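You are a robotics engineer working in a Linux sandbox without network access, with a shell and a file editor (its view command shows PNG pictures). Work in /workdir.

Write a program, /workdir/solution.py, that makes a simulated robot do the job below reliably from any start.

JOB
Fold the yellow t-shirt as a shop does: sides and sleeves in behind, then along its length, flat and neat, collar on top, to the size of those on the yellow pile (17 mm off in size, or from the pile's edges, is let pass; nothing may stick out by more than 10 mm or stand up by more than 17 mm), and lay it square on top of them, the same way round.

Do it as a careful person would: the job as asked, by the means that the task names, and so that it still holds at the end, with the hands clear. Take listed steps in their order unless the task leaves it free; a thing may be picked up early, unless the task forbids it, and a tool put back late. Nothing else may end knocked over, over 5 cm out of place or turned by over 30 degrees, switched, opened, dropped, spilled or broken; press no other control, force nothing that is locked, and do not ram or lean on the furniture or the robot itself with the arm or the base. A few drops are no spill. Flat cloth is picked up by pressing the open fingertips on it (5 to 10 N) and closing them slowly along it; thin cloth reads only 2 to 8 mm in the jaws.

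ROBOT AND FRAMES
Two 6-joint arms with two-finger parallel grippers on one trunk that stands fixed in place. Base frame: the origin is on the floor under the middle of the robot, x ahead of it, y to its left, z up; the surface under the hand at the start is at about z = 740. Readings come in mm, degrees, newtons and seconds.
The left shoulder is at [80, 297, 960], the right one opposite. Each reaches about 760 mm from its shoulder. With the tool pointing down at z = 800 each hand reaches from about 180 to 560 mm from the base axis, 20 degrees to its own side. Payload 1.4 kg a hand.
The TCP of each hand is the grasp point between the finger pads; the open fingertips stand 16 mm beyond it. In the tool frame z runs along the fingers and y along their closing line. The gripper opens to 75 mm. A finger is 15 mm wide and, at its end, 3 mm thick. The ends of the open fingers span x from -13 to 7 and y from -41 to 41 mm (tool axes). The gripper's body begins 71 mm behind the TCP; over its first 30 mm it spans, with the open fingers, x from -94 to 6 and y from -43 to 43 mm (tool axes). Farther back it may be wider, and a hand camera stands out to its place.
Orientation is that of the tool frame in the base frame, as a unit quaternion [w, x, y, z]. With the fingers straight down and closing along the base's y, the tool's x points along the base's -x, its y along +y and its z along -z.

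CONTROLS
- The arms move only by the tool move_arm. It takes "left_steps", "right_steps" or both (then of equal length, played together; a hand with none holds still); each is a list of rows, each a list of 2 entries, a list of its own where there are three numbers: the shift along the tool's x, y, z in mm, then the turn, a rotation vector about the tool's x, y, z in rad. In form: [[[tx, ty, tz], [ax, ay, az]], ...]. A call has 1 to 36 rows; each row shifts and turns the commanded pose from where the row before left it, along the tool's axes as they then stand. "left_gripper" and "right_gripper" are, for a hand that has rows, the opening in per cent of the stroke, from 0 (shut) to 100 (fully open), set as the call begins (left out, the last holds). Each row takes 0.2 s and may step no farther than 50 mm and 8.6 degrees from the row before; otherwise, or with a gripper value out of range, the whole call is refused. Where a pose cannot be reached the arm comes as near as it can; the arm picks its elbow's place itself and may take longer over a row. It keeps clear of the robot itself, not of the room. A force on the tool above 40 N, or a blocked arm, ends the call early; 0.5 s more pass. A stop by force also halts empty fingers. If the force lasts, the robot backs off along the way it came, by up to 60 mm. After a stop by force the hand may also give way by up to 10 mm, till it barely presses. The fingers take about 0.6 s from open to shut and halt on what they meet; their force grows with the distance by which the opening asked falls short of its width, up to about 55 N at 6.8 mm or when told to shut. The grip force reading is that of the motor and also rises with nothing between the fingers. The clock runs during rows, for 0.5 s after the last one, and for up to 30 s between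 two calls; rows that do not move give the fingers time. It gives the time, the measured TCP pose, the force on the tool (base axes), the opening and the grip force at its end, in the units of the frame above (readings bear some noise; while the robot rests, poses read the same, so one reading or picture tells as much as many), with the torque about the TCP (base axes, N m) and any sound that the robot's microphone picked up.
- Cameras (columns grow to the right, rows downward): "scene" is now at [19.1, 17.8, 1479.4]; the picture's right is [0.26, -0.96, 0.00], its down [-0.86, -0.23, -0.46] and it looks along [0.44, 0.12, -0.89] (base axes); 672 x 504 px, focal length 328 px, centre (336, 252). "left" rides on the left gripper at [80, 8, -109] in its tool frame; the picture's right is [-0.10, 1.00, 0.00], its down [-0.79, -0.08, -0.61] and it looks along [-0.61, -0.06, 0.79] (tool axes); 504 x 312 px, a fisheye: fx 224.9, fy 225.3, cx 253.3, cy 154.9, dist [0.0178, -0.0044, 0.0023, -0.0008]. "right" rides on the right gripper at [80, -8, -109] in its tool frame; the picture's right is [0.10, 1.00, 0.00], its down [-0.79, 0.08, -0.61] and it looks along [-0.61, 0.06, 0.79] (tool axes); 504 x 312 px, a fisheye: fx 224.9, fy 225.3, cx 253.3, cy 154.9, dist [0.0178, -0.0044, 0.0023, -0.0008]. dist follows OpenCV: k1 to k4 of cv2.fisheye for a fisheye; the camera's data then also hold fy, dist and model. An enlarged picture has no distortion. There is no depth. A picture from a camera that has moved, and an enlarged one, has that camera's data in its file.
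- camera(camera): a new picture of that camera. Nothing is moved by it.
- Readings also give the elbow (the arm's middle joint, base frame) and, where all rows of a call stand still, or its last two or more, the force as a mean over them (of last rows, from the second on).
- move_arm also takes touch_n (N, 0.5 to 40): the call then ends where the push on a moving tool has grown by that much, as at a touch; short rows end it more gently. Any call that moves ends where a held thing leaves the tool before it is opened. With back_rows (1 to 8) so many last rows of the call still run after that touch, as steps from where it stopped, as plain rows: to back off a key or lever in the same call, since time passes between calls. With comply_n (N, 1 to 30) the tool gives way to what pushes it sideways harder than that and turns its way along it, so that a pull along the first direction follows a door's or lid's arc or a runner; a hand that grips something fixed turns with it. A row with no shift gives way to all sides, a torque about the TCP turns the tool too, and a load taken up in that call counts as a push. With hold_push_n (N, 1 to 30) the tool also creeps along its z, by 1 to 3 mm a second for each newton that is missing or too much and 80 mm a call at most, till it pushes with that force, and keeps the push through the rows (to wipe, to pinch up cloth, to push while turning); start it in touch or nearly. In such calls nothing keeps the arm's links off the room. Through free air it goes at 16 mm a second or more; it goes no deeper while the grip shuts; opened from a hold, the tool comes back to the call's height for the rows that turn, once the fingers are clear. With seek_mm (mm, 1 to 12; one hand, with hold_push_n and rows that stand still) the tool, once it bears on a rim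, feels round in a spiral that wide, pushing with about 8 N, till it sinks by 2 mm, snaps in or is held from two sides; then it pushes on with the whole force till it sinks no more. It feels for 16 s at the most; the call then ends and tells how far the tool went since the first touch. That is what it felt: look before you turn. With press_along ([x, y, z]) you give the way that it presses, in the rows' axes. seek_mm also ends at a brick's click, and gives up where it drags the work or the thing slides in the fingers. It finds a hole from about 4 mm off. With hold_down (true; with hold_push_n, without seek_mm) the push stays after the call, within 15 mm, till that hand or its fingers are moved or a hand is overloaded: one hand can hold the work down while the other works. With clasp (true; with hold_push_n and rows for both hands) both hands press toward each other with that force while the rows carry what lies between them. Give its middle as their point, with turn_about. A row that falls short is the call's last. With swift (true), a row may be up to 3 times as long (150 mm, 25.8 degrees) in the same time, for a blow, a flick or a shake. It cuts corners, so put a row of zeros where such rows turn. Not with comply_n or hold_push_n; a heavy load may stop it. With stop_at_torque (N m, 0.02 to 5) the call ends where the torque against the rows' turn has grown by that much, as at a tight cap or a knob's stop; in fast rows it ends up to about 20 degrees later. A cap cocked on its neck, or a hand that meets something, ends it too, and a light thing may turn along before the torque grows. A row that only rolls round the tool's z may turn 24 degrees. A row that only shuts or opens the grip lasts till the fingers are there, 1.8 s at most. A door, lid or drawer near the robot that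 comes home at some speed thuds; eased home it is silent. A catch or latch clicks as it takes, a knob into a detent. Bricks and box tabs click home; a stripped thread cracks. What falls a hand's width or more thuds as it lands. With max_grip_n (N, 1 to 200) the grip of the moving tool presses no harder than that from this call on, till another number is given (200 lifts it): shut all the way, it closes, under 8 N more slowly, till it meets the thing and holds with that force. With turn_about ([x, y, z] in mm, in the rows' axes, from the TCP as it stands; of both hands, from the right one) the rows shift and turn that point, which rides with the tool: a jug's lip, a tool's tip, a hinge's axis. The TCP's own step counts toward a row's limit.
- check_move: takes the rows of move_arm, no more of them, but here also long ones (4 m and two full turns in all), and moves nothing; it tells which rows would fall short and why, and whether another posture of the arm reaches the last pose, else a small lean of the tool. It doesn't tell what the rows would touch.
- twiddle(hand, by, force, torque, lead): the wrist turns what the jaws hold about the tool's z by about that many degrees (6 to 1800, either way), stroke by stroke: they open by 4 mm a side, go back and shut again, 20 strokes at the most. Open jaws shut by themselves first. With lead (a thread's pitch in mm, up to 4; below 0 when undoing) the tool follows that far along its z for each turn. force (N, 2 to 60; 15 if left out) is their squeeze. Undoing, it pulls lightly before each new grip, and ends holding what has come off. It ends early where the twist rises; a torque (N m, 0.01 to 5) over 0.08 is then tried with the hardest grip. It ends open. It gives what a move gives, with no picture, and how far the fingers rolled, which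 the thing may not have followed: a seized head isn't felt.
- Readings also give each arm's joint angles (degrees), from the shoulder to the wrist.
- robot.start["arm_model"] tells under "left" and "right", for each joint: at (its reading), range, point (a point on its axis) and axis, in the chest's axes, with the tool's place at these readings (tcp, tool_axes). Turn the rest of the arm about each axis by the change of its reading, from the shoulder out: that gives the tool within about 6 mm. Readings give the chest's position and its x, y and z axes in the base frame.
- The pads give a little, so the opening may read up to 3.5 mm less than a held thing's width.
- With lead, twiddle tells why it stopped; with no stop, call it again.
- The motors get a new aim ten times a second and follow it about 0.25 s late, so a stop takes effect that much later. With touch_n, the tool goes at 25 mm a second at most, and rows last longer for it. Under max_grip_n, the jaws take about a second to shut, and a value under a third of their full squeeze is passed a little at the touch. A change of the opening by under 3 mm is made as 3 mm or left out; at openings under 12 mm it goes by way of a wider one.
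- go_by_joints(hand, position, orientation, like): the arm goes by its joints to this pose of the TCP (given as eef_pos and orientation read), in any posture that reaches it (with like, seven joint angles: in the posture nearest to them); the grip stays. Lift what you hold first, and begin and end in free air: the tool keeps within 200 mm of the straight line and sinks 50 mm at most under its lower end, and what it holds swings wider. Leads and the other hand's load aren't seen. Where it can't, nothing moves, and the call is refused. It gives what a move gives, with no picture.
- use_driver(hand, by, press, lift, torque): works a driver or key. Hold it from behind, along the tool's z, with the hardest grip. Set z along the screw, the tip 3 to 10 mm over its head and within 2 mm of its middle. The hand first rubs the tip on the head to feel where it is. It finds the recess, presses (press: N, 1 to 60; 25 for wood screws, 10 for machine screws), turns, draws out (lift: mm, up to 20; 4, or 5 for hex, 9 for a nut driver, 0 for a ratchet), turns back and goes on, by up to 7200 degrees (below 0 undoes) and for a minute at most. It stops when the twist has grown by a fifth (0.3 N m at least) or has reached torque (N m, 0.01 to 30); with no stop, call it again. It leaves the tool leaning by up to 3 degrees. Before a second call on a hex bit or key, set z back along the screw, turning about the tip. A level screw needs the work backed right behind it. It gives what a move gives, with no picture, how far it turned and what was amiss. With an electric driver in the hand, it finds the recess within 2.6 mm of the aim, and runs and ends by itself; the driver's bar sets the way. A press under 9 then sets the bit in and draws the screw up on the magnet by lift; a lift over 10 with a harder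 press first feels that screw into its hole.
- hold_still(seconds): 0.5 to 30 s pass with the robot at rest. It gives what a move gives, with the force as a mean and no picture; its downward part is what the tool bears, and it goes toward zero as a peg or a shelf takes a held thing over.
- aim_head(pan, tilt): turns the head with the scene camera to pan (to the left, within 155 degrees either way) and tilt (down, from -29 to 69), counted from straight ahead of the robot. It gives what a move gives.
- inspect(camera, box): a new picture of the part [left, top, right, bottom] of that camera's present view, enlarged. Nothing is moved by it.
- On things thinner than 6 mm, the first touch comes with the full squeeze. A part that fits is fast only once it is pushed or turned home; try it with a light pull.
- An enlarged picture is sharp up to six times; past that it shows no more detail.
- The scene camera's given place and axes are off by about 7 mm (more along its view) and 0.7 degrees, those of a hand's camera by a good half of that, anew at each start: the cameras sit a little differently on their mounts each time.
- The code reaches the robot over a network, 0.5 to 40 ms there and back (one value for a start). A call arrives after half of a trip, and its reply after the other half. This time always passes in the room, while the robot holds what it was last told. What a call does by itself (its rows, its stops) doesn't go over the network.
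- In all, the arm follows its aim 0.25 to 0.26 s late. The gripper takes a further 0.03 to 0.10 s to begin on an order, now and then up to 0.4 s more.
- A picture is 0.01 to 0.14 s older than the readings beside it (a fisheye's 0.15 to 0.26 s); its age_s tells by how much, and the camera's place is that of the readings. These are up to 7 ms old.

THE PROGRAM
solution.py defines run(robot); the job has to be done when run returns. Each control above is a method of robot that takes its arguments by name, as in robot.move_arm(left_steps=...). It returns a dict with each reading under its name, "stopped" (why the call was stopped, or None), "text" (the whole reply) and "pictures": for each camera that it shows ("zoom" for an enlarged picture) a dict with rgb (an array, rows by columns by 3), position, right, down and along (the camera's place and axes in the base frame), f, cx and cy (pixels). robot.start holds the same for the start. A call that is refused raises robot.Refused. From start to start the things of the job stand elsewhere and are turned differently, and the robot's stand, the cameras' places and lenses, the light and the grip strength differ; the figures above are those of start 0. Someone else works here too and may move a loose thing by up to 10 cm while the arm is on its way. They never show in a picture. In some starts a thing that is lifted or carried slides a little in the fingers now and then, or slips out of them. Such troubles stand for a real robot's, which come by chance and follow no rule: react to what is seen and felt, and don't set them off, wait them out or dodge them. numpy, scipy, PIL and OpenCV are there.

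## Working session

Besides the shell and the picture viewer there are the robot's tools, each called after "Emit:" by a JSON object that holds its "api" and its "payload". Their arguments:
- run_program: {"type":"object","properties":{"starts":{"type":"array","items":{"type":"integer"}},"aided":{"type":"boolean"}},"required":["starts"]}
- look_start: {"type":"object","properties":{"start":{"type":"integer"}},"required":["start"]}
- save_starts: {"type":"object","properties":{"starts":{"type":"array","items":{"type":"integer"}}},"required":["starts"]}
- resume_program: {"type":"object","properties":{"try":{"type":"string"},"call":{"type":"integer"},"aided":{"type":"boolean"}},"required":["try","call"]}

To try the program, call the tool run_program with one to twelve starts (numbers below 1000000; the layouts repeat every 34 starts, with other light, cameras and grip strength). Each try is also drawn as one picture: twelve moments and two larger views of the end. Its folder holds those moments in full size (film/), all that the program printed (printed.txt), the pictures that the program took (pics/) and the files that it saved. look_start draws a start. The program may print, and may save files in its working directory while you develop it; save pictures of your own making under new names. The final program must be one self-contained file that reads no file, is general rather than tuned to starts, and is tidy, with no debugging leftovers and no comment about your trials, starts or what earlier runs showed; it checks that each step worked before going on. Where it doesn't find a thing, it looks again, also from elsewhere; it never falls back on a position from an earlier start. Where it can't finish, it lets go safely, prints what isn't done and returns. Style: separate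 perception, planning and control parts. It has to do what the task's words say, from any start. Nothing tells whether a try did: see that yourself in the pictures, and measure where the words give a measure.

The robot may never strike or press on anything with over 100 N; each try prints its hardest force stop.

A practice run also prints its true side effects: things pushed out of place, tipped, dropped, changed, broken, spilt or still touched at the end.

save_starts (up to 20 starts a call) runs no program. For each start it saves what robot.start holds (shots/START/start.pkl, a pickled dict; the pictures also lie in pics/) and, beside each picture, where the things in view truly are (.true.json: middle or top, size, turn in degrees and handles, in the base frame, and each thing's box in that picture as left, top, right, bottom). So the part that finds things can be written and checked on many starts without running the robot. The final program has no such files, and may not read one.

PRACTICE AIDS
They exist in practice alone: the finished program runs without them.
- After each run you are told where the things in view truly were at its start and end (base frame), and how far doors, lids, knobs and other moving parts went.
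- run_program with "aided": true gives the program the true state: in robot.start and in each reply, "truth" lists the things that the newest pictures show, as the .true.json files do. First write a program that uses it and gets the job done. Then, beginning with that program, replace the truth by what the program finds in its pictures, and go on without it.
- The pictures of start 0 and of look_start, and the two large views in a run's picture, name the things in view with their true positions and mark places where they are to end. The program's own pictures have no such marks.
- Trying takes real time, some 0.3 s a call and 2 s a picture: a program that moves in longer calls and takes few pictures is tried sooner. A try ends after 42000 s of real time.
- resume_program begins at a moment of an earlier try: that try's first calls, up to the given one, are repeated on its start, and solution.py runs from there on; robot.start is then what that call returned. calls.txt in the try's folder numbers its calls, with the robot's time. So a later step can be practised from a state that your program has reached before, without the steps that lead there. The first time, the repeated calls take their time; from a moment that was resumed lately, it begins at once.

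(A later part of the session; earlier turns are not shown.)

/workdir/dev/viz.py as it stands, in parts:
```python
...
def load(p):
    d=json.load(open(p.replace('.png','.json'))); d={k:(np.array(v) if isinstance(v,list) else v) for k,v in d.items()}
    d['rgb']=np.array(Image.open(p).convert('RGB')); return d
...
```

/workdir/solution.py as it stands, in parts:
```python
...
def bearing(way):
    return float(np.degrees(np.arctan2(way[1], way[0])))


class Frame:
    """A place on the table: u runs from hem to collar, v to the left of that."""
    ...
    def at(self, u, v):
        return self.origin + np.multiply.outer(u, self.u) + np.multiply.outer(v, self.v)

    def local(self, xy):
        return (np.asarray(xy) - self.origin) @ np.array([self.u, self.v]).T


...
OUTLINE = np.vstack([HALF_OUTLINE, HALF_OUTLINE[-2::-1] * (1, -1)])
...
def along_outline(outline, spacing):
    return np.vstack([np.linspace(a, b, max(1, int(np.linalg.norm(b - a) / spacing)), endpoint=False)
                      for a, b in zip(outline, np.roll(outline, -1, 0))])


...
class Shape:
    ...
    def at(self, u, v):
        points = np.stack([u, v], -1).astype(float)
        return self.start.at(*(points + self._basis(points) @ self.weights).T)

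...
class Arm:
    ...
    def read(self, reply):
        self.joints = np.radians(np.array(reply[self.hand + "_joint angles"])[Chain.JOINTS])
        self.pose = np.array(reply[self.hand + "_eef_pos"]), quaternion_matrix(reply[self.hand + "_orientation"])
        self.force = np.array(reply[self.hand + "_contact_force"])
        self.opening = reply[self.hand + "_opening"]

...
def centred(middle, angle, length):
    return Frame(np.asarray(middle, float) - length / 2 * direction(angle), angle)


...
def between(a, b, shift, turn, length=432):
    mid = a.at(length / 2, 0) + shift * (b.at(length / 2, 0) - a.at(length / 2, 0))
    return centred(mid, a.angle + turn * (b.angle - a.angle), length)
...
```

```bash
cd /workdir/dev; cat > t19.py <<'E'
import json,pickle
exec(open('/workdir/solution.py').read())
from scipy.spatial import cKDTree
for s in range(34):
    t=json.load(open(f'/workdir/shots/{s}/pics/000_scene.true.json'))['things']
    sh=[x for x in t if 'own_corners' in x][0]; p=[x for x in t if 'folded' in x['name']]
    c=np.array(sh['own_corners'])[:,:2]; hem=(c[0]+c[1])/2; ang=bearing(np.array(sh['neck'][:2])-hem)
    F=Frame(hem,ang)
    if not p: print(s,'nopile'); continue
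    Q=centred(p[-1]['centre'][:2],p[-1]['yaw']+90,229)
    T=centred((455,105),-77,432)
    ds=[]
    for G in [between(F,T,min(1,1.8*k),k) for k in np.linspace(0,1,7)]+[Frame(T.at(0,-65),T.angle)]:
        l=Q.local(G.at(*along_outline(OUTLINE,5).T)); ds.append(np.linalg.norm(np.maximum(np.abs(l-(114.5,0))-(114.5,94.5),0),axis=1).min())
    print(s,hem.round(),round(ang),'pile',Q.at(114.5,0).round(),round(Q.angle),np.round(ds).astype(int))
E
python3 t19.py
```

```text
0 [256. 179.] -4 pile [ 375. -361.] 18 [174 114  81  91 106 117 109 109]
1 [214.  -6.] 11 pile [ 383. -413.] -1 [150 119 116 136 160 192 193 177]
2 [304.  53.] 13 pile [ 414. -303.] -16 [ 75 102  57  32  27  54  78  54]
3 [247. -66.] 11 pile [ 382. -369.] 4 [ 54  55  40  83 119 147 142 132]
4 [221.  38.] 7 pile [ 432. -364.] 13 [ 88  54  63  92 126 126 131 131]
5 [ 232. -121.] 18 pile [ 379. -524.] -20 [120 217 217 235 241 270 295 269]
6 [235. -17.] 8 pile [ 330. -457.] 25 [160 166 135 140 173 198 205 181]
7 [204. -24.] 4 pile [ 317. -397.] -30 [ 74 129 123 131 128 140 168 140]
8 [285.  88.] 2 pile [ 405. -346.] -2 [138  85  72  78  97 126 126 109]
9 [262.  -8.] 19 pile [ 379. -293.] 9 [44 63 22  6 37 64 58 53]
10 [213.  87.] -3 pile [ 323. -287.] 27 [64 46 22  0  9 28 41 13]
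11 nopile
12 [244.   4.] 22 pile [ 375. -345.] -23 [ 65 125 116  85  69  85 114  90]
13 [265.  54.] 27 pile [ 329. -361.] -5 [173 200 156 104 103 133 149 129]
14 [256.  59.] -12 pile [ 286. -346.] 0 [ 83  64  44  79 110 131 135 110]
15 [220.  83.] -5 pile [ 372. -454.] 16 [151 133 140 174 200 213 204 200]
16 [ 279. -114.] 21 pile [ 479. -476.] 14 [142 126 135 189 236 243 250 249]
17 [247. -16.] -16 pile [ 377. -481.] 25 [ 40  46 108 183 217 228 220 211]
18 [280. 144.] -16 pile [ 408. -278.] 2 [ 1  0  2 23 48 57 55 42]
19 [262.  -4.] -6 pile [ 388. -448.] -31 [130 121 121 134 163 187 202 174]
20 [298. -16.] 14 pile [ 536. -349.] -19 [ 75  67  39  46  85 102  95 105]
21 [246.  -8.] -2 pile [ 319. -422.] -23 [117 132 137 154 161 177 203 175]
22 [319.  -5.] 26 pile [ 339. -378.] 0 [131 182 152 104 117 153 156 142]
23 [218.   8.] 4 pile [ 373. -324.] -1 [ 47  23  21  49  75 105 104  88]
24 nopile
25 [215.   3.] -3 pile [ 364. -353.] -16 [ 37  35  50  76  93 114 138 111]
26 [194.  42.] 0 pile [ 318. -320.] 11 [56 43 18 32 66 83 89 67]
27 [ 311. -110.] 6 pile [ 416. -443.] -2 [ 71  74  98 155 191 221 223 206]
28 [ 254. -114.] 22 pile [ 325. -504.] 4 [142 221 197 210 242 276 275 262]
29 [220.  90.] -5 pile [ 347. -452.] -4 [180 167 171 188 209 235 237 218]
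30 [280. 112.] 5 pile [ 493. -341.] -23 [167 108  62  41  69  87  87  75]
31 [239. -12.] 6 pile [ 371. -467.] 23 [164 141 126 155 195 214 209 200]
32 [288. -22.] 21 pile [ 462. -309.] -14 [23 72 39 24 28 61 80 51]
33 [207. -34.] 2 pile [ 330. -420.] -26 [ 89 121 127 144 149 167 193 166]
```

Emit:
{"api": "run_program", "payload": {"starts": [2,38,75,114,151,191,227,264,301,314,343,387], "aided": true}}

```text
start 2: the program ran to its end; ended at 187 s after 85 calls; force stops 0; side effects: paw pile was pushed out of place; picture: runs/014_start2/film.png
truly, at the start (base frame, mm): yellow t-shirt middle [530.0, 107.0, 742.0], its own corners (two of the hem, then the upper outer ends) [[266.0, 215.0, 742.0], [343.0, -109.0, 742.0], [700.0, -112.0, 743.0], [583.0, 379.0, 743.0]], the middle of its top edge [727.0, 153.0, 742.0], 100% lying open; folded yellow t-shirt middle [404.0, -302.0, 771.0], turned -103.0 degrees; folded yellow t-shirt middle [414.0, -303.0, 750.0], turned -106.0 degrees
truly, at the end (base frame, mm): yellow t-shirt middle [347.0, -210.0, 775.0], its own corners (two of the hem, then the upper outer ends) [[270.0, -91.0, 742.0], [224.0, -160.0, 741.0], [465.0, -333.0, 741.0], [350.0, -145.0, 741.0]], the middle of its top edge [496.0, -177.0, 783.0], 47% lying open

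start 38: the program ran to its end; ended at 166 s after 83 calls; force stops 0; side effects: paw pile was pushed out of place; picture: runs/014_start38/film.png
truly, at the start (base frame, mm): yellow t-shirt middle [451.0, 66.0, 742.0], its own corners (two of the hem, then the upper outer ends) [[201.0, 204.0, 742.0], [241.0, -127.0, 742.0], [595.0, -171.0, 743.0], [535.0, 330.0, 743.0]], the middle of its top edge [652.0, 90.0, 742.0], 100% lying open; folded yellow t-shirt middle [422.0, -376.0, 771.0], turned -74.0 degrees; folded yellow t-shirt middle [432.0, -364.0, 750.0], turned -77.0 degrees
truly, at the end (base frame, mm): yellow t-shirt middle [256.0, -76.0, 759.0], its own corners (two of the hem, then the upper outer ends) [[345.0, -19.0, 742.0], [255.0, 98.0, 742.0], [314.0, -90.0, 741.0], [262.0, -145.0, 776.0]], the middle of its top edge [349.0, -137.0, 764.0], 32% lying open

start 75: the program crashed; ended at 153 s after 84 calls; force stops 0; side effects: paw tee is still touched; picture: runs/014_start75/film.png
truly, at the start (base frame, mm): yellow t-shirt middle [435.0, -7.0, 742.0], its own corners (two of the hem, then the upper outer ends) [[192.0, 143.0, 742.0], [216.0, -190.0, 742.0], [568.0, -250.0, 743.0], [531.0, 253.0, 743.0]], the middle of its top edge [637.0, 8.0, 742.0], 100% lying open; folded yellow t-shirt middle [309.0, -401.0, 771.0], turned -117.0 degrees; folded yellow t-shirt middle [317.0, -397.0, 750.0], turned -120.0 degrees
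truly, at the end (base frame, mm): yellow t-shirt middle [410.0, -235.0, 788.0], its own corners (two of the hem, then the upper outer ends) [[362.0, -162.0, 749.0], [431.0, -237.0, 747.0], [448.0, -238.0, 741.0], [439.0, -234.0, 799.0]], the middle of its top edge [434.0, -226.0, 781.0], 14% lying open; folded yellow t-shirt middle [309.0, -401.0, 771.0], turned -117.0 degrees; folded yellow t-shirt middle [317.0, -397.0, 750.0], turned -120.0 degrees
Traceback (most recent call last):
  File "solution.py", line 1291, in run
    K = J.roll_under(S, fold, {h: np.interp(fold, *sides[h]) for h in HANDS}, field, ["side", "across", "edge"][VAR % 3], [120, 165][VAR // 3 % 2])
  File "solution.py", line 1226, in roll_under
    m.glide([ridge(hem_end, 0.8 * high), ridge(end + 75, 0.55 * high), ridge(end + 12, 36, 0.4), ridge(end, 24, 0.3)], step=25)
    ~~~~~~~^^^^^^^^^^^^^^^^^^^^^^^^^^^^^^^^^^^^^^^^^^^^^^^^^^^^^^^^^^^^^^^^^^^^^^^^^^^^^^^^^^^^^^^^^^^^^^^^^^^^^^^^^^^^^^^^^^^^
  File "solution.py", line 769, in glide
    return self.follow(postures, opening, rest)
           ~~~~~~~~~~~^^^^^^^^^^^^^^^^^^^^^^^^^
  File "solution.py", line 739, in follow
    self._call({hand: [row[hand][0] for row in chunk] for hand in plans}, opening)
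    ~~~~~~~~~~^^^^^^^^^^^^^^^^^^^^^^^^^^^^^^^^^^^^^^^^^^^^^^^^^^^^^^^^^^^^^^^^^^^^
  File "solution.py", line 704, in _call
    self._read(self.robot.move_arm(**options))
               ~~~~~~~~~~~~~~~~~~~^^^^^^^^^^^
Refused: the controller broke the call off; the robot may have moved

start 114: the program ran to its end; ended at 181 s after 88 calls; force stops 0; side effects: paw pile was pushed out of place; picture: runs/014_start114/film.png
truly, at the start (base frame, mm): yellow t-shirt middle [458.0, 91.0, 742.0], its own corners (two of the hem, then the upper outer ends) [[181.0, 158.0, 742.0], [306.0, -150.0, 742.0], [659.0, -99.0, 743.0], [469.0, 368.0, 743.0]], the middle of its top edge [646.0, 168.0, 742.0], 100% lying open; folded yellow t-shirt middle [365.0, -348.0, 771.0], turned -110.0 degrees; folded yellow t-shirt middle [375.0, -345.0, 750.0], turned -113.0 degrees
truly, at the end (base frame, mm): yellow t-shirt middle [301.0, -216.0, 769.0], its own corners (two of the hem, then the upper outer ends) [[203.0, -80.0, 742.0], [224.0, -158.0, 760.0], [419.0, -351.0, 741.0], [309.0, -147.0, 741.0]], the middle of its top edge [457.0, -200.0, 783.0], 46% lying open

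start 151: the program ran to its end; ended at 167 s after 80 calls; force stops 0; side effects: paw pile was pushed out of place; picture: runs/014_start151/film.png
truly, at the start (base frame, mm): yellow t-shirt middle [451.0, 64.0, 742.0], its own corners (two of the hem, then the upper outer ends) [[234.0, 249.0, 742.0], [207.0, -83.0, 742.0], [545.0, -196.0, 742.0], [586.0, 307.0, 743.0]], the middle of its top edge [653.0, 48.0, 742.0], 100% lying open
truly, at the end (base frame, mm): yellow t-shirt middle [279.0, -161.0, 773.0], its own corners (two of the hem, then the upper outer ends) [[226.0, -63.0, 741.0], [274.0, -125.0, 741.0], [314.0, -287.0, 782.0], [294.0, -128.0, 770.0]], the middle of its top edge [432.0, -189.0, 783.0], 43% lying open

start 191: the program ran to its end; ended at 175 s after 82 calls; force stops 0; side effects: paw pile was pushed out of place; picture: runs/014_start191/film.png
truly, at the start (base frame, mm): yellow t-shirt middle [478.0, -16.0, 742.0], its own corners (two of the hem, then the upper outer ends) [[252.0, 158.0, 742.0], [241.0, -175.0, 742.0], [585.0, -272.0, 743.0], [601.0, 232.0, 743.0]], the middle of its top edge [681.0, -23.0, 742.0], 100% lying open; folded yellow t-shirt middle [310.0, -425.0, 771.0], turned -110.0 degrees; folded yellow t-shirt middle [319.0, -422.0, 750.0], turned -113.0 degrees
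truly, at the end (base frame, mm): yellow t-shirt middle [309.0, -248.0, 784.0], its own corners (two of the hem, then the upper outer ends) [[181.0, -215.0, 744.0], [276.0, -321.0, 742.0], [383.0, -268.0, 795.0], [232.0, -108.0, 755.0]], the middle of its top edge [313.0, -281.0, 783.0], 29% lying open

start 227: the program ran to its end; ended at 179 s after 84 calls; force stops 0; side effects: paw pile was pushed out of place; picture: runs/014_start227/film.png
truly, at the start (base frame, mm): yellow t-shirt middle [449.0, 27.0, 742.0], its own corners (two of the hem, then the upper outer ends) [[205.0, 174.0, 742.0], [231.0, -158.0, 742.0], [583.0, -216.0, 743.0], [543.0, 287.0, 743.0]], the middle of its top edge [651.0, 43.0, 742.0], 100% lying open; folded yellow t-shirt middle [363.0, -329.0, 771.0], turned -88.0 degrees; folded yellow t-shirt middle [373.0, -324.0, 750.0], turned -91.0 degrees
truly, at the end (base frame, mm): yellow t-shirt middle [291.0, -213.0, 777.0], its own corners (two of the hem, then the upper outer ends) [[199.0, -108.0, 742.0], [220.0, -197.0, 742.0], [343.0, -308.0, 783.0], [343.0, -153.0, 759.0]], the middle of its top edge [444.0, -199.0, 783.0], 40% lying open

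start 264: the program ran to its end; ended at 171 s after 85 calls; force stops 0; side effects: paw pile was pushed out of place; picture: runs/014_start264/film.png
truly, at the start (base frame, mm): yellow t-shirt middle [425.0, 43.0, 742.0], its own corners (two of the hem, then the upper outer ends) [[193.0, 208.0, 742.0], [194.0, -125.0, 742.0], [541.0, -209.0, 743.0], [539.0, 296.0, 743.0]], the middle of its top edge [628.0, 44.0, 742.0], 100% lying open; folded yellow t-shirt middle [308.0, -332.0, 771.0], turned -76.0 degrees; folded yellow t-shirt middle [318.0, -320.0, 750.0], turned -79.0 degrees
truly, at the end (base frame, mm): yellow t-shirt middle [241.0, -179.0, 771.0], its own corners (two of the hem, then the upper outer ends) [[236.0, -28.0, 742.0], [148.0, -82.0, 741.0], [235.0, -274.0, 783.0], [231.0, -132.0, 792.0]], the middle of its top edge [379.0, -227.0, 783.0], 43% lying open; folded yellow t-shirt middle [305.0, -241.0, 771.0], turned -105.0 degrees

start 301: the program ran to its end; ended at 165 s after 80 calls; force stops 0; side effects: paw pile was pushed out of place; picture: runs/014_start301/film.png
truly, at the start (base frame, mm): yellow t-shirt middle [451.0, 69.0, 742.0], its own corners (two of the hem, then the upper outer ends) [[236.0, 256.0, 742.0], [205.0, -76.0, 742.0], [542.0, -193.0, 743.0], [589.0, 309.0, 743.0]], the middle of its top edge [653.0, 50.0, 742.0], 100% lying open; folded yellow t-shirt middle [337.0, -453.0, 771.0], turned -91.0 degrees
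truly, at the end (base frame, mm): yellow t-shirt middle [303.0, -220.0, 791.0], its own corners (two of the hem, then the upper outer ends) [[400.0, -115.0, 742.0], [184.0, -144.0, 742.0], [365.0, -300.0, 783.0], [222.0, -168.0, 764.0]], the middle of its top edge [372.0, -261.0, 783.0], 29% lying open

start 314: the program ran to its end; ended at 164 s after 82 calls; force stops 0; side effects: paw pile was pushed out of place; picture: runs/014_start314/film.png
truly, at the start (base frame, mm): yellow t-shirt middle [516.0, 96.0, 742.0], its own corners (two of the hem, then the upper outer ends) [[279.0, 254.0, 742.0], [291.0, -79.0, 742.0], [640.0, -152.0, 743.0], [621.0, 353.0, 743.0]], the middle of its top edge [719.0, 104.0, 742.0], 100% lying open; folded yellow t-shirt middle [395.0, -349.0, 771.0], turned -90.0 degrees; folded yellow t-shirt middle [405.0, -346.0, 750.0], turned -92.0 degrees
truly, at the end (base frame, mm): yellow t-shirt middle [391.0, 171.0, 753.0], its own corners (two of the hem, then the upper outer ends) [[436.0, 156.0, 741.0], [325.0, 138.0, 741.0], [374.0, 92.0, 741.0], [488.0, 109.0, 741.0]], the middle of its top edge [405.0, 58.0, 742.0], 35% lying open

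start 343: the program ran to its end; ended at 173 s after 93 calls; force stops 0; side effects: paw pile was pushed out of place; picture: runs/014_start343/film.png
truly, at the start (base frame, mm): yellow t-shirt middle [474.0, -21.0, 742.0], its own corners (two of the hem, then the upper outer ends) [[215.0, 98.0, 742.0], [279.0, -229.0, 742.0], [635.0, -246.0, 743.0], [538.0, 249.0, 743.0]], the middle of its top edge [673.0, 18.0, 742.0], 100% lying open; folded yellow t-shirt middle [370.0, -378.0, 771.0], turned -84.0 degrees; folded yellow t-shirt middle [382.0, -369.0, 750.0], turned -86.0 degrees
truly, at the end (base frame, mm): yellow t-shirt middle [341.0, -238.0, 779.0], its own corners (two of the hem, then the upper outer ends) [[170.0, -145.0, 749.0], [192.0, -347.0, 742.0], [396.0, -282.0, 783.0], [327.0, -124.0, 741.0]], the middle of its top edge [514.0, -207.0, 742.0], 52% lying open

start 387: the program ran to its end; ended at 174 s after 88 calls; force stops 0; side effects: paw pile was pushed out of place; picture: runs/014_start387/film.png
truly, at the start (base frame, mm): yellow t-shirt middle [472.0, 158.0, 742.0], its own corners (two of the hem, then the upper outer ends) [[190.0, 202.0, 742.0], [340.0, -95.0, 742.0], [688.0, -15.0, 743.0], [459.0, 435.0, 743.0]], the middle of its top edge [652.0, 250.0, 742.0], 100% lying open; folded yellow t-shirt middle [319.0, -362.0, 771.0], turned -92.0 degrees; folded yellow t-shirt middle [329.0, -361.0, 750.0], turned -95.0 degrees
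truly, at the end (base frame, mm): yellow t-shirt middle [318.0, -181.0, 792.0], its own corners (two of the hem, then the upper outer ends) [[390.0, -90.0, 742.0], [178.0, -97.0, 742.0], [368.0, -319.0, 741.0], [264.0, -180.0, 799.0]], the middle of its top edge [331.0, -233.0, 783.0], 30% lying open
```

```bash
cd /workdir; ls dev; ls runs | tail -30
```

```text
base.py
coll.pkl
ctl.py
ctl0.py
dbg.py
fake.py
fit1.py
fit2.py
fit3.py
fit4.py
fit5.py
fit6.py
fit7.py
fit8.py
fit9.py
head.py
job0.py
job1.py
job2.py
job3.py
kin.py
kin0.py
mk.sh
p10.py
p2.py
p3.py
p4.py
p5.py
p6.py
p7.py
p8.py
p9.py
p9a.py
per.py
per2.py
probe1.py
reach.py
t1.py
t10.py
t11.py
t12.py
t13.py
t14.py
t15.py
t16.py
t17.py
t18.py
t19.py
t2.py
t3.py
t4.py
t5.py
t6.py
t7.py
t8.py
t9.py
tops.py
viz.py
zs.py
012_start13
012_start16
012_start20
012_start30
012_start5
012_start6
013_start0
013_start113
013_start150
013_start187
013_start225
013_start261
013_start299
013_start336
013_start372
013_start376
013_start39
013_start76
014_start114
014_start151
014_start191
014_start2
014_start227
014_start264
014_start301
014_start314
014_start343
014_start38
014_start387
014_start75
```

```bash
cd /workdir/dev; cat tops.py; python3 tops.py 014 2,3,4 280; ls /workdir/runs/014_start2
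```

```text
import sys,glob,os,numpy as np,cv2
from viz import sheet
from PIL import Image
# tops.py RUN names(comma) width [starts]
runs=sorted(glob.glob(f'/workdir/runs/{sys.argv[1]}_start*'),key=lambda p:int(p.split('start')[-1].split('_')[0]))
if len(sys.argv)>4: runs=[r for r in runs if r.split('start')[-1] in sys.argv[4].split(',')]
names=sys.argv[2].split(','); w=int(sys.argv[3]); ims=[]
runs=[r for r in runs if any(os.path.exists(f'{r}/top_{n}.png') for n in names)]
for r in runs:
    for n in names:
        f=f'{r}/top_{n}.png'
        i=np.array(Image.open(f).convert('RGB')) if os.path.exists(f) else np.zeros((560,560,3),np.uint8)
        i=cv2.resize(i,(w,int(w*i.shape[0]/i.shape[1])),interpolation=cv2.INTER_AREA); cv2.putText(i,r.split('start')[-1]+':'+n,(3,14),0,.5,(255,255,255),2); cv2.putText(i,r.split('start')[-1]+':'+n,(3,14),0,.5,(0,0,0),1); ims.append(i)
cols=max(1,1700//w//len(names))*len(names)
sheet(ims,'/tmp/a.png',cols)
calls.txt
film
film.png
log.txt
pics
printed.txt
solution.py
top_0.png
top_1.png
top_2.png
top_3.png
top_4.png
top_5.png
```

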